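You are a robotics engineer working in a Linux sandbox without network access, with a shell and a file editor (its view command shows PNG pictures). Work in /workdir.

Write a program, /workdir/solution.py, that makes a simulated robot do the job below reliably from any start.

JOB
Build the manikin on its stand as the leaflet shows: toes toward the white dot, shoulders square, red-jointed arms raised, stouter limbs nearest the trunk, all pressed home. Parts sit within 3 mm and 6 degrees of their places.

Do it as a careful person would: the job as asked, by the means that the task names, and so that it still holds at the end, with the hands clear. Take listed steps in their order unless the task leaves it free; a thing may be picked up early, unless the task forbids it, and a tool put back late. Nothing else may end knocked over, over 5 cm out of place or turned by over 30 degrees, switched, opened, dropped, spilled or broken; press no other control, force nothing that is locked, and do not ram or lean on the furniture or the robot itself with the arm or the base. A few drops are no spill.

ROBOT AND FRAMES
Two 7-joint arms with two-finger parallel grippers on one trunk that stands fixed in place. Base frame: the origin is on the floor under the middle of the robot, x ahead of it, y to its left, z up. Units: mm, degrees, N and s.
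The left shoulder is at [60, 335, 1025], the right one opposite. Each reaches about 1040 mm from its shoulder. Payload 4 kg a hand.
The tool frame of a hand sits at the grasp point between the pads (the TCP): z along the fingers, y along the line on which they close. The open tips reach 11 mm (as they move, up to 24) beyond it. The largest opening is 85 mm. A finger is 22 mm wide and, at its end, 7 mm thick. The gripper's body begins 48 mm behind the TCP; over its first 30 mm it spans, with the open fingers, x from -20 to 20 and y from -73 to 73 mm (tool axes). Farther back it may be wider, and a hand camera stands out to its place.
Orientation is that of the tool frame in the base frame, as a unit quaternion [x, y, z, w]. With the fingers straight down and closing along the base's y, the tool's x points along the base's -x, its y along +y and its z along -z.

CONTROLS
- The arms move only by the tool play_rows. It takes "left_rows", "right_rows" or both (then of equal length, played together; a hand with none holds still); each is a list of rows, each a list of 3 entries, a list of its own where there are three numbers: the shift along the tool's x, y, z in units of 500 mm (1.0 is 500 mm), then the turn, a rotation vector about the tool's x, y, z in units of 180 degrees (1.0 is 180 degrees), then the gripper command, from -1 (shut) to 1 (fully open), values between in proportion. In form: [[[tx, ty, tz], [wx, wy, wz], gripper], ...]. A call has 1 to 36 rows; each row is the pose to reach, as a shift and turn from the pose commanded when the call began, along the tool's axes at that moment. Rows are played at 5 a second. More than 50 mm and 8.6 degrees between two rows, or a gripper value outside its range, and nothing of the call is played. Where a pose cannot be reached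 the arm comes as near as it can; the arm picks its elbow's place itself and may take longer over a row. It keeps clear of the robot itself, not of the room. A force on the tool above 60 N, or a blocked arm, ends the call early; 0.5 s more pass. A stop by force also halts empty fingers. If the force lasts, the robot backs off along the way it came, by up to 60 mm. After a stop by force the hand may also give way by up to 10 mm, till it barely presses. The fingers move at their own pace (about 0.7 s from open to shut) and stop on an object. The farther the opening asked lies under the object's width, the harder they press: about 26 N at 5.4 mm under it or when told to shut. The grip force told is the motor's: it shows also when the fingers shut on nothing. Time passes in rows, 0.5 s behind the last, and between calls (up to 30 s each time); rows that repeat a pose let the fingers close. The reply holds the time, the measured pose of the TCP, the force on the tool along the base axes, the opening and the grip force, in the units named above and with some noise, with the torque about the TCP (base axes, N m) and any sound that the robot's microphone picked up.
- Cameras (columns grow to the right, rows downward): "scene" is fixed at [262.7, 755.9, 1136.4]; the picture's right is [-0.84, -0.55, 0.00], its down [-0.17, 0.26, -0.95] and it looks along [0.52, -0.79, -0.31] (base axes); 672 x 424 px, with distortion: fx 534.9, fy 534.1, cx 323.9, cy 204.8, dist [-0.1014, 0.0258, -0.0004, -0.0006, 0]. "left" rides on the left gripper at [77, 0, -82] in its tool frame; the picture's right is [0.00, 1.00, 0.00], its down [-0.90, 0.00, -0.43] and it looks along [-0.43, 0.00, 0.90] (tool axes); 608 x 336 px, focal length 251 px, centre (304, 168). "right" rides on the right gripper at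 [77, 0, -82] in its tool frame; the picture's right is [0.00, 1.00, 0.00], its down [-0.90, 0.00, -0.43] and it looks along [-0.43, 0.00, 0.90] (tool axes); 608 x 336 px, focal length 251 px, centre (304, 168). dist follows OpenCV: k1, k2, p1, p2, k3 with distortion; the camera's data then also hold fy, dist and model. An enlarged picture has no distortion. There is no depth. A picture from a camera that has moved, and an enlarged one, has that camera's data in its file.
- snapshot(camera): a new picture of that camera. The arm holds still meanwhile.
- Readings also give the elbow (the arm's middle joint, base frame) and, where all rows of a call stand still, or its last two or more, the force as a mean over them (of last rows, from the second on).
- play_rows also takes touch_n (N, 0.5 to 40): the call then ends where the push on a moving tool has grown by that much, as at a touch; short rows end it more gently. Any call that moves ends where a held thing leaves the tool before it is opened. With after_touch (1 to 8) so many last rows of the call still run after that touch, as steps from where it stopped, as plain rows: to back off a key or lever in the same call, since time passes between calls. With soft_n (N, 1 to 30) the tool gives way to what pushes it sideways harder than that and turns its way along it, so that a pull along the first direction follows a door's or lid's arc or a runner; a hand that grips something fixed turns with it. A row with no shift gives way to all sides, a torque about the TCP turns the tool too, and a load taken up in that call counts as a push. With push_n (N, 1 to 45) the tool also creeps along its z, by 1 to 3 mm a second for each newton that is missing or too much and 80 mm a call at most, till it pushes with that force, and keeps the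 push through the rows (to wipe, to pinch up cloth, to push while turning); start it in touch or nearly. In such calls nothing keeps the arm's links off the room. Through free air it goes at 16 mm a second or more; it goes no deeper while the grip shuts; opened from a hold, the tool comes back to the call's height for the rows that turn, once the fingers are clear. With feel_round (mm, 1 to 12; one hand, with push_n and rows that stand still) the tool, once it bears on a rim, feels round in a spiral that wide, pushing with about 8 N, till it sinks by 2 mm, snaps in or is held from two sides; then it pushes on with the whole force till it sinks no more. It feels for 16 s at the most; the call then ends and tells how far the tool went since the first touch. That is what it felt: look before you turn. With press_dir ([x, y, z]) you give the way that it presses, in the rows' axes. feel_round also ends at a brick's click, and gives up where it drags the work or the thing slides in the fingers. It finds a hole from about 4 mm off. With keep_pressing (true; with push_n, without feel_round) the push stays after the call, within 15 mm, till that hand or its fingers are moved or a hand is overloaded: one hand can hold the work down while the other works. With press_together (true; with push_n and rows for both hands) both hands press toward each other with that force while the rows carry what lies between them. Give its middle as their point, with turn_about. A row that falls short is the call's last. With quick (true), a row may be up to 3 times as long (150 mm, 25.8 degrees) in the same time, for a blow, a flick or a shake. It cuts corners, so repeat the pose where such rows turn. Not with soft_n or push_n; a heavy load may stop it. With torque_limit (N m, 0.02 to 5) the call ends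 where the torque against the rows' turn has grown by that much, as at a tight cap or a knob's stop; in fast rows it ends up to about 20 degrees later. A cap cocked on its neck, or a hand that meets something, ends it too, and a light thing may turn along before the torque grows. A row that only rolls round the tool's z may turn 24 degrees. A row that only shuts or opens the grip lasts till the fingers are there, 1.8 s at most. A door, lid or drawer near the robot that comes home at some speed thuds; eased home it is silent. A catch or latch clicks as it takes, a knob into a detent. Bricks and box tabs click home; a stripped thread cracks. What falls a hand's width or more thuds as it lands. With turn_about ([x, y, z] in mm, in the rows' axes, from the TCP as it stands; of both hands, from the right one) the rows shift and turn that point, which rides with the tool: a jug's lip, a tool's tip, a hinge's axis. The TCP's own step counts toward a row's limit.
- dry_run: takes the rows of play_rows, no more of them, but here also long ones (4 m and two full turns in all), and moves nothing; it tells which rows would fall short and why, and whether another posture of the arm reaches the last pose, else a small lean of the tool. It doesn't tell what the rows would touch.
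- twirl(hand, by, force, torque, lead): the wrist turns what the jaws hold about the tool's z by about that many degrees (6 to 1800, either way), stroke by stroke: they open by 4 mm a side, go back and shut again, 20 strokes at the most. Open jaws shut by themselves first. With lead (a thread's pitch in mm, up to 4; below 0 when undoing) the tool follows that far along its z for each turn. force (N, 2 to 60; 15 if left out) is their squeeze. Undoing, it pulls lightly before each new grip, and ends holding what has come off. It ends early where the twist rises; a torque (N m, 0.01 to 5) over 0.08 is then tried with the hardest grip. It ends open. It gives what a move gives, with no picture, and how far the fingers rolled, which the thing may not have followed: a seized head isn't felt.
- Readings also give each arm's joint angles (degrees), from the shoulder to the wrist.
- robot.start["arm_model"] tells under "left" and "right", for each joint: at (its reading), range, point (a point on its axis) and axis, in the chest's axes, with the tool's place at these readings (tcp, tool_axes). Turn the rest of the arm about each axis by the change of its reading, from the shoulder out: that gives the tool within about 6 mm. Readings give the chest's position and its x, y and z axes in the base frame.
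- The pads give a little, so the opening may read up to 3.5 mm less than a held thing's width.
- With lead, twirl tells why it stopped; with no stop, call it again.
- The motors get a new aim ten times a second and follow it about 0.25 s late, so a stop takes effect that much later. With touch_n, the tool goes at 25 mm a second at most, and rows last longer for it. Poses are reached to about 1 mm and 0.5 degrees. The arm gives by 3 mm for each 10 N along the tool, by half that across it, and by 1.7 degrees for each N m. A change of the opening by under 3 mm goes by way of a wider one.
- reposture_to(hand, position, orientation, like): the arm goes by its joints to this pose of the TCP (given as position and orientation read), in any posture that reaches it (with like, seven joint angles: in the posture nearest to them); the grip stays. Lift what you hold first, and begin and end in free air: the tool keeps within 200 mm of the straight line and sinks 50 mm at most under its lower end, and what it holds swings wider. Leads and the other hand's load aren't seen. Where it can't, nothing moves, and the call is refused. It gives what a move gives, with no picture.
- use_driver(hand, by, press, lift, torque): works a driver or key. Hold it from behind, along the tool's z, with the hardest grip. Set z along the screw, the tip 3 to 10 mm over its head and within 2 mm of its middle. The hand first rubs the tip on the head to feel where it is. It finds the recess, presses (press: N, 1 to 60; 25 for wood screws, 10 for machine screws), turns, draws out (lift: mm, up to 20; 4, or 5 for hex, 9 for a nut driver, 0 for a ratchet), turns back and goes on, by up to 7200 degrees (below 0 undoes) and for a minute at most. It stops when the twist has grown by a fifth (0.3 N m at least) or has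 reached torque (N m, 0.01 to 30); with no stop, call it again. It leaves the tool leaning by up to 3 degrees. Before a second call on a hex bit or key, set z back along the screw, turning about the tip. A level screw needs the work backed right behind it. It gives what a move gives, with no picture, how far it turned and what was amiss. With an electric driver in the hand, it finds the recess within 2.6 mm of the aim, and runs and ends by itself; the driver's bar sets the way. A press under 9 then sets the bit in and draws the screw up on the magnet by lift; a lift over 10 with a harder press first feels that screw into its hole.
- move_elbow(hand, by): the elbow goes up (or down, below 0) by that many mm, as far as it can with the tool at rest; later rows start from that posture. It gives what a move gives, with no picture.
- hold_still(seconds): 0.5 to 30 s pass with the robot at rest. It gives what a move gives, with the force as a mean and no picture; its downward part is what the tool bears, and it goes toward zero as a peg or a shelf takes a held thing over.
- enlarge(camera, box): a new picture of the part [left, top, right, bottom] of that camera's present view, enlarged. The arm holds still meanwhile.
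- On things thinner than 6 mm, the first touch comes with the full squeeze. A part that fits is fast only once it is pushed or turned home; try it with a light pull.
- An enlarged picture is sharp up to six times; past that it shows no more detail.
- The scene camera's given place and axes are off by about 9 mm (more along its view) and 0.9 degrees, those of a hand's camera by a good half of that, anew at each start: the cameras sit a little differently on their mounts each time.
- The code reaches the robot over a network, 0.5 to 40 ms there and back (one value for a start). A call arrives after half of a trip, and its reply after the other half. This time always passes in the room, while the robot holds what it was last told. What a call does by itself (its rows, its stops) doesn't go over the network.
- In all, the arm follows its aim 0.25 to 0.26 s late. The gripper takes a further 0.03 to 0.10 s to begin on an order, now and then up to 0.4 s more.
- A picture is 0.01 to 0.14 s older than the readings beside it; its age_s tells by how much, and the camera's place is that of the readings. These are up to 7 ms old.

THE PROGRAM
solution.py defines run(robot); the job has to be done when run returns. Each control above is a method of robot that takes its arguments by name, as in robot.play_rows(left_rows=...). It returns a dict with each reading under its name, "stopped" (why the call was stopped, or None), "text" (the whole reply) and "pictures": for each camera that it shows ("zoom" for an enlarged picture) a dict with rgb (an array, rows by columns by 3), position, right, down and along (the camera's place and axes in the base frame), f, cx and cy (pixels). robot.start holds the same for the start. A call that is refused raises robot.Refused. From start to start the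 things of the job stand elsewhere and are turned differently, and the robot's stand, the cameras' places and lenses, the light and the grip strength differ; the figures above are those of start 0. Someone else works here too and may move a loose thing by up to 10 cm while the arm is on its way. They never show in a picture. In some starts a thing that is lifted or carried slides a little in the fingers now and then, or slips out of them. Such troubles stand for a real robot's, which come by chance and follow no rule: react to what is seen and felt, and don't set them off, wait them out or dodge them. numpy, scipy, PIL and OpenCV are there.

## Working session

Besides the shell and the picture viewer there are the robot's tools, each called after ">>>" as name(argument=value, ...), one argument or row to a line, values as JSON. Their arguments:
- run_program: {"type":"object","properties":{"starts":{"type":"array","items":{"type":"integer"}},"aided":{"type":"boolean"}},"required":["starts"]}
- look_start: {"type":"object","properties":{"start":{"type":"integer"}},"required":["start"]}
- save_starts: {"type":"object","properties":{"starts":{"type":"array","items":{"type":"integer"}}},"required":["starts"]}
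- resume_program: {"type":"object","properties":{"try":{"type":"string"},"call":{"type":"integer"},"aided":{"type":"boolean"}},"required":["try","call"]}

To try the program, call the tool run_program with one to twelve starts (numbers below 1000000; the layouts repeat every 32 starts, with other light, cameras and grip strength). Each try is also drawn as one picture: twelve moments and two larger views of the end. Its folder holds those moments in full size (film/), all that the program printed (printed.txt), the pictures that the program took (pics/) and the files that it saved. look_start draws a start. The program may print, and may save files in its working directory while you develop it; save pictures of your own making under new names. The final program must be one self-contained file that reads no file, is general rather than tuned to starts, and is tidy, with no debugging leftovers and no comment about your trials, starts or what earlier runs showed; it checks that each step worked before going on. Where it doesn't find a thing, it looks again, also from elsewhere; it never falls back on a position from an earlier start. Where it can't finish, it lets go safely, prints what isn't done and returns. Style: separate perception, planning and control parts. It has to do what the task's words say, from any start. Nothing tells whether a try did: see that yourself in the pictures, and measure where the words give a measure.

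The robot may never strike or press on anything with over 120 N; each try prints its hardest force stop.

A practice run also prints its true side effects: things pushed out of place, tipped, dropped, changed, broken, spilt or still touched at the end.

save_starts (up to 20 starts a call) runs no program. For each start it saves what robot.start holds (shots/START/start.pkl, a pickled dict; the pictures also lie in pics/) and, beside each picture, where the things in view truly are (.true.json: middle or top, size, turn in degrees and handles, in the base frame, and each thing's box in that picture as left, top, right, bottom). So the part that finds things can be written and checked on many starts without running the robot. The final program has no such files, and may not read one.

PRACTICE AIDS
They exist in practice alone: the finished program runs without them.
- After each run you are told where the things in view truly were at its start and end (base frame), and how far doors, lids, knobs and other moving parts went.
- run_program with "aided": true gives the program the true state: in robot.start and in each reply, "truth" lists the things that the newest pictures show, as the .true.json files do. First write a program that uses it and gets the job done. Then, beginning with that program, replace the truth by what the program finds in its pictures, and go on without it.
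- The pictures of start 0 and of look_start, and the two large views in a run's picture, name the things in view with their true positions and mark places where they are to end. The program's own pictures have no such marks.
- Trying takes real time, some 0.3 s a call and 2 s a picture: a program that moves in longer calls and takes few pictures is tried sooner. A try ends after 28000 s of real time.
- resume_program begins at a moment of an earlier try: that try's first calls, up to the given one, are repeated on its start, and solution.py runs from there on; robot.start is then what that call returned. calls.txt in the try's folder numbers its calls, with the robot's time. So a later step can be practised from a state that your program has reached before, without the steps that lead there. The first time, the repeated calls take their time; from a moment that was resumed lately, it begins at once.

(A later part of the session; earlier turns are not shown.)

```bash
cd /workdir && ls && wc -l src/*.py dbg.py && cat src/1_model.py
```

```text
base.py
cal.pkl
cal0.py
cal1.py
dbg.py
dev.py
fitmodel.py
geo.py
log.txt
mk.sh
pics
reach.py
rect.py
rect2.py
runs
shots
solution.py
src
start0
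t1.py
t2.py
t3.py
t4.py
t5.py
t6.py
tile.py
v
  275 src/1_model.py
  195 src/2_perception.py
  139 src/3_finding.py
  245 src/4_planning.py
  144 src/5_control.py
  172 src/6_job.py
   58 dbg.py
 1228 total
"""Builds the drawing manikin on its stand, in the order of its leaflet.

Model:       the shapes of the parts and of the gripper.
Perception:  finds the parts and fits their outlines to the hand cameras' pictures.
Planning:    chooses hand, grasp and route by reach and clearance.
Control:     moves the arms, grips, and presses parts home by feel.
Job:         ties these together and checks each step.

Lengths are in mm, angles in degrees, forces in N.  A pose is a 4 x 4 matrix.
"""
import itertools
from dataclasses import dataclass, field
from functools import cached_property

import cv2
import numpy as np
from scipy.optimize import least_squares
from scipy.spatial import ConvexHull
from scipy.spatial.transform import Rotation

# ======================================================================== geometry

UP = np.array([0.0, 0.0, 1.0])


def frame(rotation=np.eye(3), origin=(0, 0, 0)):
    pose = np.eye(4)
    pose[:3, :3], pose[:3, 3] = rotation, origin
    return pose


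def turn(axes, angles):
    return frame(Rotation.from_euler(axes, angles, degrees=True).as_matrix())


def shift(*offset):
    return frame(origin=np.hstack(offset))


def apply(pose, points):
    """Maps points by a pose, or by each of a stack of poses."""
    points = np.asarray(points, float)
    if points.ndim == 1:
        return pose[..., :3, :3] @ points + pose[..., :3, 3]
    return points @ np.swapaxes(pose[..., :3, :3], -1, -2) + pose[..., None, :3, 3]


def inverse(pose):
    return np.linalg.inv(pose)


def pose_of(step):
    """The pose(s) for a shift and a rotation vector, six numbers each."""
    step = np.asarray(step, float)
    pose = np.zeros(step.shape[:-1] + (4, 4))
    pose[..., :3, :3] = Rotation.from_rotvec(step[..., 3:], degrees=True).as_matrix()
    pose[..., :3, 3], pose[..., 3, 3] = step[..., :3], 1
    return pose


def step_of(pose):
    return np.r_[pose[:3, 3], Rotation.from_matrix(pose[:3, :3]).as_rotvec(degrees=True)]


def unit(vector):
    return vector / np.linalg.norm(vector, axis=-1, keepdims=True)


def angle_between(a, b):
    return np.degrees(np.arccos(np.clip((unit(a) * unit(b)).sum(-1), -1, 1)))


def bearing(vector):
    return np.degrees(np.arctan2(vector[..., 1], vector[..., 0]))


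def wrapped(angle, period=360):
    return (angle + period / 2) % period - period / 2


def leaning(heading, lean):
    """Tool orientation with level jaws and the camera on top, leaning forward from straight down."""
    return turn("ZY", [heading, -lean]) @ np.diag([1.0, -1, -1, 1])


# =========================================================================== model

STAND_HEIGHT, STAND_RADIUS, MAT_HEIGHT = 18.0, 55.0, 9.0
CAMERA_MOUNT = shift(77, 0, -82) @ turn("xyz", [-25.5, 0, 90])


class Piece:
    """A convex solid of one material."""

    def __init__(self, material, points):
        self.material, self.points = material, np.asarray(points, float)
        self.faces = np.unique(ConvexHull(self.points).equations.round(5), axis=0)
        self.centre = (self.points.min(0) + self.points.max(0)) / 2
        self.radius = np.linalg.norm(self.points - self.centre, axis=1).max()

    @cached_property
    def skin(self):
        """Points all over the surface, about 1.5 mm apart on a small piece."""
        spacing = max(1.5, self.radius / 14)
        corners = self.points[ConvexHull(self.points).simplices]
        shares = np.array([(a, b, 8 - a - b) for a in range(9) for b in range(9 - a)]) / 8
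        points = (shares @ corners).reshape(-1, 3)
        return points[np.unique((points / spacing).round(), axis=0, return_index=True)[1]]

    def crossing(self, origin, ends):
        """Where the rays from origin (at 0) through the ends (at 1) enter and leave the solid."""
        gap = -(self.faces[:, :3] @ origin + self.faces[:, 3])
        rate = (ends - origin) @ self.faces[:, :3].T
        at = gap / np.where(abs(rate) < 1e-9, 1e-9, rate)
        return np.where(rate < 0, at, -np.inf).max(1), np.where(rate >= 0, at, np.inf).min(1)


def lathe(material, profile, squash=1.0, at=(0, 0), sides=24):
    """A turned piece from (height, radius) pairs, squashed front to back."""
    angles = np.arange(sides) * 2 * np.pi / sides
    ring = np.c_[np.cos(angles), squash * np.sin(angles)]
    return Piece(material, np.concatenate([np.c_[at + r * ring, np.full(sides, z)] for z, r in profile]))


def ball(material, radius, centre, top=None):
    heights = np.linspace(0, top or centre + 0.8 * radius, 7)
    return lathe(material, [(z, np.sqrt(radius ** 2 - (z - centre) ** 2)) for z in heights])


def pin(base, length=8, at=(0, 0)):
    return lathe("steel", [(base, 2), (base + length - 1.6, 2), (base + length, 1.1)], at=at, sides=12)


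def sole():
    points = []
    for z, bevel in ((0, 0), (8.4, 0), (9.2, 0.8)):
        for half, end, corner, way in ((6.6, 8.2, 3.4, 1), (7.3, -22.8, 6.0, -1)):
            for side, angle in itertools.product((1, -1), np.linspace(0, np.pi / 2, 5)):
                points.append([side * (half - corner + (corner - bevel) * np.cos(angle)),
                               end + way * ((corner - bevel) * np.sin(angle) - corner), z])
    return Piece("wood", points)


def block(low, high):
    return Piece("black", list(itertools.product(*zip(low, high))))


class Kind:
    """A sort of part.  Its frame lies at the socket, z up along the pin, the front toward -y.

    period is the turn about z after which it looks the same, 0 for a round part."""

    def __init__(self, name, period, *pieces):
        self.name, self.period, self.pieces = name, period, pieces
        self.points = np.concatenate([piece.points for piece in pieces])
        self.solid = np.concatenate([piece.points for piece in pieces if piece.material != "steel"])
        self.centre = (self.solid.min(0) + self.solid.max(0)) / 2
        self.height = self.solid[:, 2].max()
        self.radius = np.linalg.norm(self.points - self.centre, axis=1).max()

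    @cached_property
    def skin(self):
        return np.concatenate([piece.skin for piece in self.pieces])

    @cached_property
    def rests(self):
        """The orientations in which it lies still on a level surface, upright first."""
        turned = [piece for piece in self.pieces if piece.material != "steel"]
        weight = np.average([piece.centre for piece in turned], 0, [ConvexHull(piece.points).volume for piece in turned])

        rests = [np.eye(4)]
        for axis in "xy" if self.period == 360 else "x":
            heights = np.array([-apply(turn(axis, a), self.points - weight)[:, 2].min() for a in range(360)])
            for angle in range(20, 341 if self.period == 360 else 181):
                around = np.roll(heights, 20 - angle)[:41] - heights[angle]
                sideways = axis == "x" or abs(wrapped(angle - 90, 180)) < 10
                if sideways and around.argmin() == 20 and min(around[:20].max(), around[21:].max()) > 0.1:
                    rests.append(turn(axis, angle))
        return rests

    def set_down(self, orientation, spot):
        """Its pose when it rests in that orientation with its middle above the spot."""
        middle = apply(orientation, self.centre)
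        return shift(spot - np.r_[middle[:2], apply(orientation, self.points)[:, 2].min()]) @ orientation


STAND = Kind("stand", 360,
             lathe("brown", [(-12.1, 55), (-4.6, 54.9), (-2.3, 52.9), (0, 50)], at=(0, -6), sides=48),
             lathe("white", [(0.4, 6), (0.85, 6)], at=(0, -45)), pin(0, at=(12.5, 0)), pin(0, at=(-12.5, 0)))
FOOT = Kind("foot", 360, sole(), lathe("wood", [(9.2, 5.9), (13, 5.2)]), pin(13))
SHIN = Kind("shin", 0, ball("dark", 5.4, 4.1),
            lathe("wood", [(7, 4.9), (16, 6.07), (24, 6.83), (31, 7.2), (38, 6.8), (44, 5.5)]), pin(44))
THIGH = Kind("thigh", 0, ball("dark", 6.8, 5.1),
             lathe("wood", [(8, 5.95), (17, 7.85), (25, 9.14), (33, 9.79), (40, 9.45), (46, 8)]), pin(46, 15))
HIP = Kind("hip block", 180,
           lathe("wood", [(0, 21.57), (6, 21.86), (12, 21.09), (17, 19.92), (20, 17.04), (22, 14.05)], 0.6), pin(22))
WAIST = Kind("waist ball", 0, ball("dark", 11.33, 7.1, 14), pin(14))
CHEST = Kind("chest", 180,
             lathe("wood", [(0, 14.9), (10, 18), (20, 20.3), (29, 21.7), (36, 19), (39, 4)], 0.62), pin(39),
             *[piece for x in (26.5, -26.5) for piece in (
                 lathe("wood", [(20.8, 2.7), (25, 7.5), (30.8, 7.5), (34, 5.5)], at=(x, 0)), pin(34, at=(x, 0)))])
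HEAD = Kind("head", 0, ball("dark", 5.97, 4.6),
            lathe("wood", [(8.6, 5.6), (13.2, 9.07), (21.4, 11.47), (27.4, 11.43), (34, 8.13), (36.4, 3.5)]))
UPPER_ARM = Kind("upper arm", 0, ball("red", 6.25, 4.5),
                 lathe("wood", [(8, 5.67), (14, 6.89), (20, 7.18), (26, 6.73), (32, 5.95), (37, 5.14)]), pin(37))
FOREARM = Kind("forearm", 0, ball("red", 5.3, 3.86),
               lathe("wood", [(7, 4.89), (13, 5.67), (19, 5.54), (25, 4.96), (31, 4.16)]), pin(31))
HAND = Kind("hand", 180, ball("red", 5.09, 3.75),
            lathe("wood", [(9.2, 4.5), (15.2, 6.74), (23, 5.9), (27, 2.14)], 0.63))

# The leaflet's steps: the part, the height of its seat above the stand, and the seats' places across the figure.
LEAFLET = [(FOOT, 0, (12.5, -12.5)), (SHIN, 13, (12.5, -12.5)), (THIGH, 57, (12.5, -12.5)), (HIP, 103, (0,)),
           (WAIST, 125, (0,)), (CHEST, 139, (0,)), (HEAD, 178, (0,)), (UPPER_ARM, 173, (26.5, -26.5)),
           (FOREARM, 210, (26.5, -26.5)), (HAND, 241, (26.5, -26.5))]
PARTS = [kind for kind, _, _ in LEAFLET]

# Where on each part the pads should bear: front to back, and height.
GRIP_POINTS = {FOOT: [(-1, 7.6), (-6, 9)], SHIN: [(0, 31)], THIGH: [(0, 34)], HIP: [(0, 7.5)], WAIST: [(0, 7.4)],
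               CHEST: [(0, 28)], HEAD: [(0, 24.4)], UPPER_ARM: [(0, 19.5)], FOREARM: [(0, 15)], HAND: [(0, 16)]}


@dataclass(eq=False)
class Body:
    kind: Kind
    pose: np.ndarray

    @property
    def centre(self):
        return apply(self.pose, self.kind.centre)

    @property
    def upright(self):
        return angle_between(self.pose[:3, 2], UP) < 8


@dataclass
class Ground:
    """What parts rest on: the table's height, the mats and the stand."""
    table: float
    stand: Body
    mats: list = field(default_factory=list)

    def level(self, points, margin=0.0):
        """The height of the ground under these points, with the raised things grown by the margin."""
        level = np.full(np.shape(points)[:-1], self.table)
        for mat in self.mats:
            on = (abs(apply(inverse(mat.pose), points)[..., :2]) < mat.kind.points[:, :2].max(0) + margin).all(-1)
            level = np.where(on, self.table + MAT_HEIGHT, level)
        on = np.linalg.norm((points - self.stand.centre)[..., :2], axis=-1) < STAND_RADIUS + margin
        return np.where(on, self.table + STAND_HEIGHT, level)


def fingertip(opening):
    """How far the fingers reach beyond the TCP."""
    return np.sqrt(57.5 ** 2 - (opening / 2 - 5.5) ** 2) - 33


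def gripper_boxes(opening):
    """The gripper, its camera and the wrist as boxes (low corner, high corner) in the tool frame."""
    half, tip = opening / 2, fingertip(opening)
    finger = [((-11, half, tip - 37.5), (11, half + 7, tip)),
              ((-7, half, tip - 12), (7, half + 11.5, tip - 6)),
              ((-7, half, tip - 38), (7, half + 13.5, tip - 11)),
              ((-19.5, half, tip - 50), (19.5, half + 32, tip - 36))]
    mirrored = [((x0, -y1, z0), (x1, -y0, z1)) for (x0, y0, z0), (x1, y1, z1) in finger]
    span = min(half + 47, 73)
    return np.array(finger + mirrored + [((-20, -span, -78), (20, span, tip - 50)), ((-38, -45, -170), (38, 45, -78)),
                                         ((-48, -48, -350), (48, 48, -170)), ((38, -22, -125), (102, 22, -70))])


def fingers(pose, opening):
    """The fingers as a body, for what they hide in a picture."""
    return Body(Kind("fingers", 360, *[block(*box) for box in gripper_boxes(opening)[:9]]), pose)
```

```bash
cd /workdir && cat src/2_perception.py src/3_finding.py
```

```text
# ====================================================================== perception

@dataclass
class Mount:
    """How a hand's camera truly sits: a step in its own axes, and its arm's offset in the base frame."""
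    step: np.ndarray = field(default_factory=lambda: np.zeros(6))
    offset: np.ndarray = field(default_factory=lambda: np.zeros(3))

    def camera(self, told):
        return shift(self.offset) @ told @ pose_of(self.step)


class View:
    """One picture with its camera."""

    def __init__(self, picture, mount):
        axes = np.array([picture["right"], picture["down"], picture["along"]], float).T
        self.told = frame(Rotation.from_matrix(axes).as_matrix(), picture["position"])
        self.mount, self.focal = mount, picture["f"]
        self.middle = np.array([picture["cx"], picture["cy"]]) - 0.5
        self.rgb = cv2.GaussianBlur(picture["rgb"].astype(np.float32), (0, 0), 0.8)
        self.size = np.array(self.rgb.shape[1::-1])
        red, green, blue = np.log(self.rgb + 8).transpose(2, 0, 1)
        self.warmth, self.yellowness = red - blue, 2 * green - red - blue
        self.tones = np.dstack([self.warmth, self.yellowness, (red + green + blue) / 6])

    @property
    def pose(self):
        return self.mount.camera(self.told)

    @property
    def tool(self):
        return shift(self.mount.offset) @ self.told @ inverse(CAMERA_MOUNT)

    def project(self, points, pose=None):
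        seen = apply(inverse(self.pose if pose is None else pose), points)
        return self.middle + self.focal * seen[..., :2] / np.maximum(seen[..., 2:], 1)

    def ray(self, pixel):
        pixel = np.asarray(pixel, float)
        return np.append((pixel - self.middle) / self.focal, np.ones(pixel.shape[:-1] + (1,)), -1) @ self.pose[:3, :3].T

    def on_level(self, pixel, height):
        eye, ray = self.pose[:3, 3], self.ray(pixel)
        return eye + ray * (height - eye[2]) / np.minimum(ray[..., 2:], -1e-6)

    def scale(self, point):
        """Pixels for each mm at that point."""
        return self.focal / max(apply(inverse(self.pose), point)[2], 1)

    def shows(self, pixels, border=3):
        return ((pixels >= border) & (pixels <= self.size - 1 - border)).all(-1)

    def silhouette(self, bodies, materials=None):
        mask = np.zeros(self.warmth.shape, np.uint8)
        for body in bodies:
            for piece in body.kind.pieces:
                if materials is None or piece.material in materials:
                    pixels = np.clip(self.project(apply(body.pose, piece.points)), -4000, 4000)
                    cv2.fillConvexPoly(mask, cv2.convexHull((pixels * 8).astype(np.int32)), 1, shift=3)
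        return mask > 0

    def edge_maps(self, slack):
        """For each of eight directions, how strong an edge lies within slack pixels."""
        tones = cv2.GaussianBlur(self.tones, (0, 0), 0.8)
        across, down = (cv2.Sobel(tones, -1, dx, 1 - dx) / 8 for dx in (1, 0))
        xx, xy, yy = (across * across).sum(2), (across * down).sum(2), (down * down).sum(2)
        strength = np.clip(np.sqrt(xx + yy) / 0.06 - 0.25, 0, 1)
        direction = np.arctan2(2 * xy, xx - yy)
        disc = cv2.getStructuringElement(cv2.MORPH_ELLIPSE, (2 * slack + 1,) * 2)
        return np.array([cv2.GaussianBlur(cv2.dilate(strength * np.maximum(np.cos(direction - angle), 0) ** 2, disc),
                                          (0, 0), 0.6 * slack) for angle in np.arange(8) * np.pi / 4])

    def edges(self, pixels, normals, reach):
        """The colour edges next to these pixels along their normals: how far off, and whether there is one."""
        steps = np.arange(-reach - 2, reach + 2.01, 0.5)
        at = (pixels[:, None] + steps[:, None] * normals[:, None]).astype(np.float32)
        tones, rgb = (np.linalg.norm(np.gradient(cv2.remap(image, at, None, cv2.INTER_LINEAR,
                                                           borderMode=cv2.BORDER_REPLICATE), axis=1), axis=2) * 2
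                      for image in (self.tones, self.rgb))
        peaks = (tones >= np.roll(tones, 1, 1)) & (tones >= np.roll(tones, -1, 1)) & (abs(steps) <= reach)
        merit = np.sqrt(tones) * peaks * np.exp(-0.5 * (steps / reach) ** 2)
        best = merit.argmax(1)
        rows = np.arange(len(best))
        weight = rgb ** 3 * (abs(steps - steps[best, None]) <= 2) + 1e-9
        return (weight * steps).sum(1) / weight.sum(1), (merit[rows, best] > 0) & (tones[rows, best] > 0.035)


@dataclass
class Outline:
    """Points of a body, in its own frame, that lie on its visible outline in a view."""
    view: View
    points: np.ndarray
    normals: np.ndarray
    piece: np.ndarray

    def only(self, keep):
        return Outline(self.view, self.points[keep], self.normals[keep], self.piece[keep])


def trace(body, view, others=(), spacing=4.0):
    """The outline of a body's pieces, without what is hidden or lies against the same material."""
    points, normals, owners = [], [], []
    for index, piece in enumerate(body.kind.pieces):
        pixels = view.project(apply(body.pose, piece.points))
        ring = cv2.convexHull(pixels.astype(np.float32), returnPoints=False)[:, 0]
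        ring = np.r_[ring, ring[0]]
        sides = np.diff(pixels[ring], axis=0)
        along = np.r_[0, np.cumsum(np.linalg.norm(sides, axis=1))]
        at = np.linspace(0, along[-1], int(np.clip(along[-1] / spacing, 8, 200)) + 1)[1:] - 1e-3
        points.append(np.column_stack([np.interp(at, along, column) for column in piece.points[ring].T]))
        normals.append(unit(sides[np.searchsorted(along, at) - 1] @ [[0, -1], [1, 0]]))
        owners.append(np.full(len(at), index))
    outline = Outline(view, *map(np.concatenate, (points, normals, owners)))
    outline = outline.only(view.shows(view.project(apply(body.pose, outline.points))))

    camera = view.pose
    beside = apply(body.pose, outline.points) + outline.normals @ camera[:3, :2].T * 1.5 / view.scale(body.centre)
    materials = np.array([piece.material for piece in body.kind.pieces])[outline.piece]
    keep = np.ones(len(beside), bool)
    for other in (body, *others):
        eye, ends = apply(inverse(other.pose), camera[:3, 3]), apply(inverse(other.pose), beside)
        for index, piece in enumerate(other.kind.pieces):
            near = keep & (np.linalg.norm(np.cross(unit(ends - eye), piece.centre - eye), axis=1) < piece.radius)
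            if other is body:
                near &= outline.piece != index
            if near.any():
                enters, leaves = piece.crossing(eye, ends[near])
                keep[near] = (enters >= leaves) | ((enters > 0.9995) & (materials[near] != piece.material))
    return outline.only(keep)


def search(outlines, place, spread):
    """The step, within about three spreads, whose pose place(step) lays the outlines best on edges."""
    random = np.random.default_rng(0)
    steps = np.vstack([np.zeros(6), random.normal(size=(2500, 6)) * spread * 1.3])
    for slack, scatter in ((6, 0.25), (3, 0.1), (2, 0)):
        poses, merit = place(steps), -0.008 * ((steps / spread) ** 2).sum(1)
        for outline in outlines:
            few = outline.only(slice(None, None, len(outline.points) // 90 + 1))
            pixels = np.clip(outline.view.project(apply(poses, few.points)).round(), 0, outline.view.size - 1).astype(int)
            direction = (bearing(few.normals) / 22.5).round().astype(int) % 8
            merit += outline.view.edge_maps(slack)[direction, pixels[..., 1], pixels[..., 0]].mean(1)
        best = steps[np.argsort(-merit)[:30]]
        steps = np.vstack([best, np.repeat(best, 40, 0) + random.normal(size=(1200, 6)) * spread * scatter])
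    return best[0]


@dataclass
class Fit:
    """A fitted body, and for each view the share of its outline that lies on an edge."""
    body: Body
    support: list

    @property
    def good(self):
        return bool(self.support) and min(self.support) > 0.5 and np.mean(self.support) > 0.65


def fit(body, views, spread, others=(), about=None, wide=True):
    """Lays a body's outline on the edges in the views.

    spread says how far it may shift and turn along the axes of the pose about (the base's, at its centre)."""
    spread = np.maximum(spread, 1e-3)
    about = shift(body.centre) if about is None else about

    def place(step):
        return about @ pose_of(step) @ inverse(about) @ body.pose

    def outlines_at(step):
        outlines = [trace(Body(body.kind, place(step)), view, others) for view in views]
        return [outline for outline in outlines if len(outline.points) >= 12]

    def match(step, reach):
        for outline in outlines_at(step):
            pixels = outline.view.project(apply(place(step), outline.points))
            off, found = outline.view.edges(pixels, outline.normals, reach)
            yield outline, pixels + off[:, None] * outline.normals, found, off

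    def misses(step, matches):
        pose = place(step)
        return np.concatenate([((outline.view.project(apply(pose, outline.points)) - edge) * outline.normals).sum(1)[found]
                               for outline, edge, found, _ in matches] + [np.zeros(0)])

    step = search(outlines_at(np.zeros(6)), place, spread) if wide else np.zeros(6)
    for reach in (5, 4, 3, 2.5):
        matches = list(match(step, reach))
        for _ in range(3):
            miss = misses(step, matches)
            slopes = np.column_stack([(misses(step + nudge, matches) - miss) * 100 for nudge in np.eye(6) * 0.01])
            weighted = slopes.T * 0.25 / (1 + (miss / (0.4 * reach)) ** 2)
            step = step - np.linalg.solve(weighted @ slopes + np.diag(spread ** -2.0), weighted @ miss + step / spread ** 2)
    return Fit(Body(body.kind, place(step)), [np.mean(found & (abs(off) < 2)) for _, _, found, off in match(step, 3)])


def plan_view(view, image, height, xs, ys):
    """An image of the view, laid flat on a level plane over the grid xs, ys."""
    grid = np.dstack(np.meshgrid(xs, ys, [height], indexing="ij"))
    return cv2.remap(image, view.project(grid).astype(np.float32), None, cv2.INTER_LINEAR, borderMode=cv2.BORDER_REPLICATE)


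def spot_stand(view, table):
    """Roughly where the middle of the stand's top is: the most disc-like patch of brown on the table."""
    xs, ys = np.arange(520, 960, 3.0), np.arange(-420, 420, 3.0)
    brown = plan_view(view, np.clip(view.warmth - view.yellowness, 0, 1), table + STAND_HEIGHT / 2, xs, ys)
    radius = np.hypot(*np.mgrid[-27:28, -27:28]) * 3
    disc, ring = radius < STAND_RADIUS - 6, (radius > STAND_RADIUS + 10) & (radius < 81)
    match = cv2.filter2D(brown, -1, disc / disc.sum() - ring / ring.sum())
    row, column = np.unravel_index(match.argmax(), match.shape)
    return np.array([xs[row], ys[column], table + STAND_HEIGHT]) if match.max() > 0.2 else None


def find_stand(view, middle, others=()):
    """Fits the stand near that middle: first its rim, then the white dot and the pins."""
    disc = Body(Kind("disc", 0, STAND.pieces[0]), shift(middle + (0, 6, 0)))
    disc = fit(disc, [view], [5, 5, 4, 0, 0, 0], others).body
    poses = [disc.pose @ shift(0, -6, 0) @ turn("z", yaw) @ shift(0, 6, 0) for yaw in range(0, 360, 3)]
    circle = np.c_[np.cos(np.arange(12) * np.pi / 6), np.sin(np.arange(12) * np.pi / 6), np.zeros(12)]
    inner, outer = (cv2.remap(np.log(view.rgb[..., 2] + 8), view.project(apply(np.array(poses), STAND.pieces[1].centre + r * circle))
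                              .astype(np.float32), None, cv2.INTER_LINEAR, borderMode=cv2.BORDER_REPLICATE) for r in (3, 10))
    stand = Body(STAND, poses[np.argmax(inner.mean(1) - outer.mean(1))])
    return fit(stand, [view], [2, 2, 2, 0.5, 0.5, 3], others)


def calibrate(sightings, mounts):
    """Sets the mounts so that all sightings (view, fitted stand) agree, and gives the stand."""
    seen = [inverse(view.pose) @ stand.pose for view, stand in sightings]
    first = sightings[0][1].pose
    level = shift(first[:3, 3]) @ turn("z", bearing(first[:3, 0]))

    def misses(x):
        mounts[0].step, mounts[1].step, mounts[1].offset = x[:6], x[6:12], x[12:15]
        stand = level @ pose_of([*x[15:18], 0, 0, x[18]])
        out = [x[:15] / ([4] * 3 + [0.4] * 3 + [4] * 3 + [0.4] * 3 + [1] * 3)]
        for (view, _), relative in zip(sightings, seen):
            found = view.pose @ relative
            miss, ray = found[:3, 3] - stand[:3, 3], unit(stand[:3, 3] - view.pose[:3, 3])
            out += [np.cross(ray, miss) / 0.15, [ray @ miss / 1.0], step_of(inverse(stand) @ found)[3:] / (0.6, 0.6, 0.25)]
        return np.concatenate(out)

    start = np.r_[mounts[0].step, mounts[1].step, mounts[1].offset, np.zeros(4)]
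    x = least_squares(misses, least_squares(misses, start).x, loss="soft_l1", f_scale=1.5).x
    return Body(STAND, level @ pose_of([*x[15:18], 0, 0, x[18]])), np.sqrt(np.mean(misses(x) ** 2))


def find_mats(view, table):
    """The blue mats that lie wholly in the view."""
    xs, ys = np.arange(540, 960, 2.0), np.arange(-560, 560, 2.0)
    warmth = plan_view(view, view.warmth, table + MAT_HEIGHT, xs, ys)
    blue = cv2.morphologyEx((warmth < np.median(warmth) - 0.27).astype(np.uint8), cv2.MORPH_OPEN, np.ones((5, 5), np.uint8))
    for contour in cv2.findContours(blue, cv2.RETR_EXTERNAL, cv2.CHAIN_APPROX_SIMPLE)[0]:
        (row, column), (length, width), angle = cv2.minAreaRect(contour[..., ::-1].copy())
        pose = shift(xs[0] + 2 * row, ys[0] + 2 * column, table) @ turn("z", angle)
        mat = Body(Kind("mat", 180, block((-length, -width, 0), (length, width, MAT_HEIGHT))), pose)
        if min(length, width) > 40 and view.shows(view.project(apply(pose, mat.kind.points))).all():
            yield mat


@dataclass
class Patch:
    """A patch of wood colour in a view: its pixels, their middle, and about where that lies."""
    rows: np.ndarray
    columns: np.ndarray
    pixel: np.ndarray
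    spot: np.ndarray
    whole: bool


def patches(view, ground, known):
    """The patches of wood colour, of a part's size, that the known bodies don't explain."""
    scale = view.scale(view.on_level(view.size / 2, ground.table))
    window = np.ones((int(50 * scale) | 1,) * 2, np.uint8)
    backdrop = cv2.morphologyEx(cv2.medianBlur(view.warmth, 5), cv2.MORPH_OPEN, window)
    wood = (view.warmth - backdrop > 0.22 + 0.35 * np.clip(-backdrop, 0, 1)) | (view.rgb[..., :2].min(2) > 245)
    brush = np.ones((3, 3), np.uint8)
    wood &= cv2.dilate(view.silhouette(known).astype(np.uint8), brush, iterations=int(scale) + 1) == 0
    count, labels, boxes, middles = cv2.connectedComponentsWithStats(cv2.morphologyEx(wood.astype(np.uint8), cv2.MORPH_OPEN, brush))
    for label in range(1, count):
        left, top, width, height, area = boxes[label]
        spot = view.on_level(middles[label], ground.table + 22)
        if 45 < area / view.scale(spot) ** 2 < 4000:
            rows, columns = np.nonzero(labels == label)
            if np.percentile(view.warmth[rows, columns], 85) > 0.25:
                whole = view.shows(np.array([[left, top], [left + width, top + height]]), 2).all()
                yield Patch(rows, columns, middles[label], spot, whole)


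def overlap(body, view, patch):
    """How well a body's silhouette covers a patch, and its pose slid along the ground to where it does so best."""
    corner = np.array([patch.columns.min(), patch.rows.min()]) - 40
    drawn = np.zeros((np.ptp(patch.rows) + 80, np.ptp(patch.columns) + 80), np.uint8)
    for piece in body.kind.pieces[::-1]:
        hull = cv2.convexHull(((view.project(apply(body.pose, piece.points)) - corner) * 8).astype(np.int32))
        cv2.fillConvexPoly(drawn, hull, 1 if piece.material == "steel" else 2, shift=3)
    moments = cv2.moments((drawn == 2).astype(np.uint8))
    middle = np.array([moments["m10"], moments["m01"]]) / max(moments["m00"], 1)
    move = (patch.pixel - corner - middle).round().astype(int)
    covered = np.roll(drawn, move[::-1], (0, 1))[patch.rows - corner[1], patch.columns - corner[0]]
    slide = view.on_level(patch.pixel, body.centre[2]) - view.on_level(middle + corner, body.centre[2])
    return (covered == 2).sum() / (moments["m00"] + (covered == 0).sum()), shift(slide) @ body.pose


def rest_on(ground, kind, orientation, view, pixel):
    """A body in that orientation, resting on the ground where its middle shows at the pixel."""
    rise = apply(kind.set_down(orientation, np.zeros(3)), kind.centre)[2]
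    for level in ground.table + np.array([STAND_HEIGHT, MAT_HEIGHT, 0]):
        spot = view.on_level(pixel, level + rise) - rise * UP
        if ground.level(spot) >= level - 0.1:
            break
    return Body(kind, kind.set_down(orientation, spot))


def identify(view, patch, ground, others):
    """The part, standing or lying, that explains a patch best, with a score; None where none does."""
    guesses = []
    for kind in PARTS:
        for index, rest in enumerate(kind.rests):
            headings = range(0, 360 if index else max(kind.period, 1), 15)
            tried = [(*overlap(rest_on(ground, kind, turn("z", heading) @ rest, view, patch.pixel), view, patch), kind)
                     for heading in headings]
            tried.sort(key=lambda guess: -guess[0])
            guesses += [(share - 0.03 * (index > 0), pose, kind) for share, pose, kind in tried[:1 + (kind is FOOT)]]
    guesses.sort(key=lambda guess: -guess[0])
    results = []
    for share, pose, kind in guesses[:5]:
        if share > max(0.5, guesses[0][0] - 0.1):
            body = Body(kind, pose)
            lean = 0 if body.upright else 3
            found = fit(body, [view], [1, 1, 0.3, lean, lean, 6 if kind.period or lean else 0], others)
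            if found.good:
                results.append((found.support[0] + overlap(found.body, view, patch)[0] - 0.02 * lean, found.body))
    return max(results, key=lambda result: result[0], default=(0, None))
```

```bash
cd /workdir && cat src/4_planning.py src/5_control.py
```

```text
# ======================================================================== planning

SIDES = {"left": 1, "right": -1}
WRIST_LENGTH, LONGEST_REACH = 309.5, 724.0
OPEN_TO_PICK, OPEN_TO_RELEASE = 11.0, 3.5
BACK_OFF, STAND_OFF = 45.0, 27.0


def box_distance(points, boxes):
    outside = np.maximum(boxes[:, 0] - points[..., None, :], points[..., None, :] - boxes[:, 1])
    return np.linalg.norm(np.maximum(outside, 0), axis=-1) + np.minimum(outside.max(-1), 0)


def clearance(pose, boxes, bodies, ground, enough=6.0):
    """The smallest gap between boxes at that pose and the bodies or the ground, counted up to enough."""
    corners = apply(pose, np.concatenate([np.where(high, boxes[:, 1], boxes[:, 0])
                                          for high in itertools.product((False, True), repeat=3)]))
    gap = min(enough, (corners[:, 2] - ground.level(corners, 6)).min())
    if gap < 0 or not bodies:
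        return gap
    to_boxes = inverse(pose)
    rough = box_distance(apply(to_boxes, [body.centre for body in bodies]), boxes)
    for body, distances in zip(bodies, rough):
        near = distances - body.kind.radius < gap
        if near.any():
            gap = min(gap, box_distance(apply(to_boxes @ body.pose, body.kind.skin), boxes[near]).min())
    return gap


def wrist_of(tool):
    return tool[..., :3, 3] - WRIST_LENGTH * tool[..., :3, 2]


class Reach:
    """What tool poses suit an arm."""

    def __init__(self, side, shoulder):
        self.side, self.shoulder = side, shoulder

    def strain(self, tool):
        """A cost that grows as the arm stretches or twists, infinite out of reach."""
        stretch = np.linalg.norm(wrist_of(tool) - self.shoulder, axis=-1)
        toward = bearing(tool[..., :3, 3] - self.shoulder)
        twist = abs(wrapped(bearing(tool[..., :3, 1]) + 90 - toward))
        sideways = abs(tool[..., 2, 1])
        cost = (np.maximum(stretch - 670, 0) / 40) ** 2 + (twist / 70) ** 2 + 10 * sideways
        cost += np.maximum(-self.side * tool[..., 1, 3] - 80, 0) / 100
        possible = (stretch < LONGEST_REACH) & (stretch > 380) & (sideways < 0.3) & (tool[..., 2, 2] < -0.25)
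        return np.where(possible, cost, np.inf)

    def home(self, height):
        return shift(600, 270 * self.side, height) @ leaning(-10 * self.side, 42)


@dataclass
class Grasp:
    """The tool's pose in the part's frame, the part's width there, and how much worse it is than the best."""
    tool: np.ndarray
    width: float
    cost: float


def grasps(kind, leans):
    """Ways to hold a part with the jaws closing square to its axis."""
    spins = {0: [0], 180: [0, 10, -10, 20, -20, 90], 360: [0, 180]}[kind.period]
    pad_points = [(0, 11), (0, 7), (5, 6), (7, 4), (-7, 4), (8, 3)]
    for spin, lean, (front, height), (across, depth) in itertools.product(spins, leans, GRIP_POINTS[kind], pad_points):
        tool = leaning(90 + spin, lean)
        around = apply(inverse(shift(0, front, height) @ tool), kind.skin)
        width = np.ptp(around[np.hypot(around[:, 0], around[:, 2]) < 9, 1])
        skew = abs(wrapped(spin, 90))
        margin = min(11 - abs(across), depth) - width / 3 * np.sin(np.radians(skew))
        cost = 0.4 * max(7 - margin, 0) + (skew / 14) ** 2 + ((lean - 42) / 15) ** 2 + 0.1 * abs(front)
        yield Grasp(shift(0, front, height) @ tool @ shift(-across, 0, depth - fingertip(width)), width, cost)


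def alike(kind):
    """The turns that leave a part looking the same."""
    return np.array([turn("z", angle) for angle in range(0, 360, kind.period or 10)])


def tightness(gap):
    return np.inf if gap < 0.5 else 2.5 / gap - 2.5 / 6


def best_pose(reach, tools, gap_at):
    """Of these tool poses the one with the least strain and tightness: its cost and its index."""
    strains, best = reach.strain(tools), (np.inf, None)
    for index in np.argsort(strains):
        if strains[index] >= best[0]:
            break
        cost = strains[index] + tightness(gap_at(tools[index]))
        if cost < best[0]:
            best = cost, index
    return best


@dataclass
class Move:
    """One part's way: the hand, the grasp, and the part's pose as it is taken and as it is left."""
    hand: str
    part: Body
    grasp: Grasp
    taken: np.ndarray
    left: np.ndarray
    cost: float


def plan_move(reaches, part, goals, bodies, ground, leans=(35, 45), opening_there=OPEN_TO_RELEASE):
    """The best way for either hand to bring a part to one of the goal poses, or None."""
    others = [body for body in bodies if body is not part]
    here, there = part.pose @ alike(part.kind), np.concatenate([goal @ alike(part.kind) for goal in goals])
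    best = None
    for grasp in sorted(grasps(part.kind, leans), key=lambda grasp: grasp.cost):
        if best and grasp.cost >= best.cost:
            break

        def gap_here(tool):
            return min(clearance(tool, gripper_boxes(grasp.width + more), others, ground) for more in (0, OPEN_TO_PICK))

        def gap_there(tool):
            boxes = gripper_boxes(grasp.width + opening_there)
            return min(clearance(pose, boxes, others, ground) for pose in (tool, shift(5 * UP) @ tool, shift(11 * UP) @ tool))

        for hand, reach in reaches.items():
            cost, start = best_pose(reach, here @ grasp.tool, gap_here)
            if grasp.cost + cost < (best.cost if best else np.inf):
                more, end = best_pose(reach, there @ grasp.tool, gap_there)
                if grasp.cost + cost + more < (best.cost if best else np.inf):
                    best = Move(hand, part, grasp, here[start], there[end], grasp.cost + cost + more)
    return best


def plan_step(reaches, parts, seats, bodies, ground):
    """The next move of a leaflet's step, chosen so that the step's other part can follow: the move and its seat's index."""
    options = []
    for part, seat in itertools.product(parts, range(len(seats))):
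        move = plan_move(reaches, part, [seats[seat]], bodies, ground)
        if move is None:
            continue
        rest = [body for body in bodies if body is not part] + [Body(part.kind, move.left)]
        later = [plan_move(reaches, other, [seats[1 - seat]], rest, ground) for other in parts if other is not part and len(seats) > 1]
        options.append((move.cost + sum(then.cost if then else 20 for then in later), move, seat))
    return min(options, key=lambda option: option[0], default=(0, None, None))[1:]


def between(start, end, step=35.0, twist=7.5):
    """Poses along the straight way from start to end, without start."""
    change = step_of(inverse(start) @ end)
    count = int(np.ceil(max(np.linalg.norm(change[:3]) / step, np.linalg.norm(change[3:]) / twist, 1)))
    return list(start @ pose_of(np.arange(1, count + 1)[:, None] / count * change))


def at_height(pose, height):
    return shift(max(height - pose[2, 3], 0) * UP) @ pose


def route(reach, start, end, opening, bodies, ground, held=None):
    """Waypoints from start to end that keep the hand, and the body it holds (in the tool frame), clear."""
    boxes = gripper_boxes(opening)

    def gap_at(tool):
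        gap = clearance(tool, boxes, bodies, ground, 14)
        if held is not None:
            bounds = np.array([[held.kind.points.min(0), held.kind.points.max(0)]])
            gap = min(gap, clearance(tool @ held.pose, bounds, bodies, ground, 14))
        return gap

    def shortfall(way):
        poses = [pose for a, b in zip([start] + way, way) for pose in between(a, b, 10, 5)]
        return max(min(14, *[gap - 1 + 0.2 * np.linalg.norm(pose[:3, 3] - last[:3, 3]) for last, gap in ends]) - gap_at(pose)
                   for pose in poses)

    ends = [(start, gap_at(start)), (end, gap_at(end))]
    top = max(start[2, 3], end[2, 3])
    ways = [[end]]
    for rise in (0, 25, 55, 100):
        over = [at_height(start, top + rise), at_height(end, top + rise)]
        ways += [[over[0], end], [over[1], end], over + [end]]
    for rise in (0, 60, 130):
        ways.append([at_height(start, top + rise), reach.home(max(top + rise, ground.table + 150)), at_height(end, top + rise), end])
    tried = []
    for way in ways:
        tried.append(shortfall(way))
        if tried[-1] <= 0:
            return way
    return ways[int(np.argmin(tried))]


def looking_at(point, heading, lean, distance, above=0.0, aside=0.0, roll=0.0):
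    """The tool pose from which the camera sees the point that far above and aside of its picture's middle."""
    tool = leaning(heading, lean) @ turn("z", roll)
    ray = unit(np.array([np.tan(np.radians(aside)), -np.tan(np.radians(above)), 1]))
    return shift(point - apply(tool @ CAMERA_MOUNT, ray * distance)) @ tool


def hands_apart(one, other):
    """The gap between two hands at these tool poses, each taken from its fingers to behind its wrist."""
    spine = np.array([[0, 0, z] for z in range(0, -400, -30)] + [[70, 0, -85]])
    return np.linalg.norm(apply(one, spine)[:, None] - apply(other, spine), axis=2).min() - 120


def watching_pose(reach, point, table, busy=()):
    """A pose from which a hand sees the point from its own side, clear of the other hand's busy poses."""
    poses = []
    for distance, direction in ((250, 70), (260, 85), (290, 95), (340, 95), (420, 85)):
        tool = leaning(-reach.side * (direction - 45), 50)
        eye = point - apply(turn("z", -reach.side * direction), [distance, 0, 0])
        eye[2] = max(point[2] + 0.66 * distance, table + 215)
        poses.append(shift(eye - apply(tool, CAMERA_MOUNT[:3, 3])) @ tool)
        if all(hands_apart(poses[-1], pose) > 50 for pose in busy):
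            break
    return poses[-1]


class Joints:
    """An arm's joints, to name the posture that it should take."""

    def __init__(self, model, chest, side):
        self.side, self.at, self.limits = side, np.array(model["at"]), np.transpose(model["range"])
        self.points, self.axes = apply(chest, model["point"]), unit(np.array(model["axis"]) @ chest[:3, :3].T)
        self.tool = chest @ frame(np.transpose(model["tool_axes"]), model["tcp"])

    def forward(self, angles):
        """The tool's pose and the joints' places."""
        pose, places = np.eye(4), []
        for point, axis, change in zip(self.points, self.axes, angles - self.at):
            places.append(apply(pose, point))
            pose = pose @ shift(point) @ pose_of(np.r_[0, 0, 0, axis * change]) @ shift(-point)
        return pose @ self.tool, places

    def solve(self, goal, swivel=40):
        """Joint angles for a tool pose with the elbow swung outward from straight up."""
        def misses(angles):
            tool, (_, shoulder, _, elbow, _, wrist, _) = self.forward(angles)
            outward = unit(np.cross(UP, wrist - shoulder))
            upward = np.cross(unit(wrist - shoulder), outward)
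            swung = np.degrees(np.arctan2((elbow - shoulder) @ outward * self.side, (elbow - shoulder) @ upward))
            return np.r_[step_of(inverse(goal) @ tool) * (1, 1, 1, 3, 3, 3), 0.1 * (swung - swivel)]

        tries = [least_squares(misses, [-20, 55, -55, 95, bend, 40, roll], bounds=self.limits, max_nfev=40)
                 for bend, roll in ((90, -70), (20, 90), (90, 140))]
        return min(tries, key=lambda result: round(result.cost, 1)).x


# ========================================================================= control

class Setback(Exception):
    """A step did not work; looking again and trying anew may help."""


class Arm:
    """One arm with its gripper and camera."""

    def __init__(self, robot, name):
        self.robot, self.name, self.reading = robot, name, robot.start
        model, chest = robot.start["arm_model"][name], frame(np.transpose(robot.start["chest axes"]), robot.start["chest position"])
        self.joints = Joints(model, chest, SIDES[name])
        self.reach = Reach(SIDES[name], self.joints.points[1])
        self.mount, self.bias = Mount(), np.zeros(3)
        self.opening = 85.0
        self.sounds = []

    def read(self, what):
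        return np.array(self.reading[f"{self.name}_{what}"], float)

    def note(self, reading):
        self.reading = reading
        self.sounds += [line for line in reading["text"].splitlines() if line.startswith("heard")]
        return reading["stopped"]

    @property
    def pose(self):
        """The tool's pose in the frame in which the cameras measure."""
        return frame(Rotation.from_quat(self.read("orientation")).as_matrix(), self.read("position") + self.bias)

    @property
    def width(self):
        return float(self.read("gripper_width"))

    @property
    def force(self):
        return self.read("contact_force")

    def rows(self, poses, start):
        steps = [step_of(inverse(start) @ pose) for pose in poses]
        return [[(step[:3] / 500).tolist(), (step[3:] / 180).tolist(), float(np.clip(self.opening / 42.5 - 1, -1, 1))]
                for step in steps]

    def play(self, poses, **options):
        return self.note(self.robot.play_rows(**{f"{self.name}_rows": self.rows(poses, self.pose)}, **options))

    def follow(self, way, step=35.0, **options):
        """Moves along the waypoints; gives why it was stopped, if it was."""
        poses = [pose for a, b in zip([self.pose] + way, way) for pose in between(a, b, step)]
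        while poses:
            batch, poses = poses[:18], poses[18:]
            if np.linalg.norm(batch[0][:3, 3] - self.pose[:3, 3]) > 48 or np.linalg.norm(step_of(inverse(self.pose) @ batch[0])[3:]) > 8.4:
                raise Setback(f"the {self.name} arm fell behind on its way")
            stopped = self.play(batch + batch[-1:], **options)
            if stopped:
                return stopped
        return None

    def go(self, *way, within=1.5, step=35.0):
        """Moves along the waypoints through free air, and makes sure that it has arrived."""
        way = list(way)
        for _ in range(3):
            stopped = self.follow(way, step)
            if stopped:
                raise Setback(f"the {self.name} arm was stopped: {stopped}")
            miss = step_of(inverse(self.pose) @ way[-1])
            if np.linalg.norm(miss[:3]) < within and np.linalg.norm(miss[3:]) < 1.5 * within:
                return
            if np.linalg.norm(miss[:3]) > 10 or np.linalg.norm(miss[3:]) > 6:
                break
            way = way[-1:]
        if np.linalg.norm(miss[:3]) > within + 1 or np.linalg.norm(miss[3:]) > 3:
            raise Setback(f"the {self.name} arm does not reach its pose")

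    def nudge(self, offset, **options):
        """A short shift in the base frame, from the pose last commanded."""
        poses = between(self.pose, shift(offset) @ self.pose, 4)
        return self.play(poses + poses[-1:] * (0 if options else 2), **options)

    def reposture(self, pose):
        """Goes to a pose by the joints, into the posture with the elbow up and out."""
        try:
            self.note(self.robot.reposture_to(hand=self.name, position=(pose[:3, 3] - self.bias).tolist(),
                                              orientation=Rotation.from_matrix(pose[:3, :3]).as_quat().tolist(),
                                              like=self.joints.solve(pose).tolist()))
        except self.robot.Refused as refusal:
            raise Setback(f"the {self.name} arm finds no posture: {refusal}")

    def set_fingers(self, opening):
        self.opening = float(np.clip(opening, 0, 85))
        self.play([self.pose] * 3)

    def feel(self):
        self.note(self.robot.hold_still(seconds=0.6))
        return self.force

    def take_in(self, picture):
        view = View(picture, self.mount)
        self.bias = view.tool[:3, 3] - self.read("position")
        return view

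    def snapshot(self):
        return self.take_in(self.robot.snapshot(camera=self.name)["pictures"][self.name])

    def zoom(self, points, margin=12.0):
        """An enlarged picture of these points with a margin in mm, or None if they are out of view."""
        whole = self.robot.start["pictures"][self.name]
        seen = apply(inverse(self.pose @ CAMERA_MOUNT @ pose_of(self.mount.step)), np.atleast_2d(points))
        if seen[:, 2].min() < 30:
            return None
        size = np.array(whole["rgb"].shape[1::-1])
        pixels = np.array([whole["cx"], whole["cy"]]) + whole["f"] * seen[:, :2] / seen[:, 2:]
        middle = (pixels.min(0) + pixels.max(0)) / 2
        if (middle < 0).any() or (middle > size).any():
            return None
        share = np.clip(((np.ptp(pixels, axis=0) + 2 * margin * whole["f"] / seen[:, 2].mean()) / size).max(), 1 / 6, 1)
        corner = np.clip(middle - share * size / 2, 0, size * (1 - share))
        box = np.r_[corner, corner + share * size].round().astype(int).tolist()
        return self.take_in(self.robot.enlarge(camera=self.name, box=box)["pictures"]["zoom"])

    def give(self, force):
        """How far the arm gives under a force on the tool."""
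        along = self.pose[:3, 2]
        return 0.15 * (force + along * (along @ force))


def press_home(arm, seat):
    """Lowers the held part onto its pin and presses it home; seat is the tool's pose when it is there."""
    rest = arm.feel()
    arm.sounds.clear()
    for _ in range(40):
        force = arm.force - rest
        gap = arm.pose[2, 3] - seat[2, 3]
        print("   ", np.round(arm.pose[:3, 3] - seat[:3, 3], 2), force.round(1), arm.read("ft_torque"), arm.width, arm.sounds)
        if force[2] > 14 or (arm.sounds and force[2] > 9):
            break
        down = 1.5 if force[2] < 1.2 and gap > 2.5 else 0.6
        arm.nudge(0.6 * arm.give(force * (1, 1, 0)) * (1, 1, 0) - down * UP)
    for _ in range(3):
        arm.nudge(0.8 * arm.give(arm.force - rest - UP))
        print("  u", np.round(arm.pose[:3, 3] - seat[:3, 3], 2), (arm.force - rest).round(1), arm.read("ft_torque"), arm.width, arm.sounds)
```

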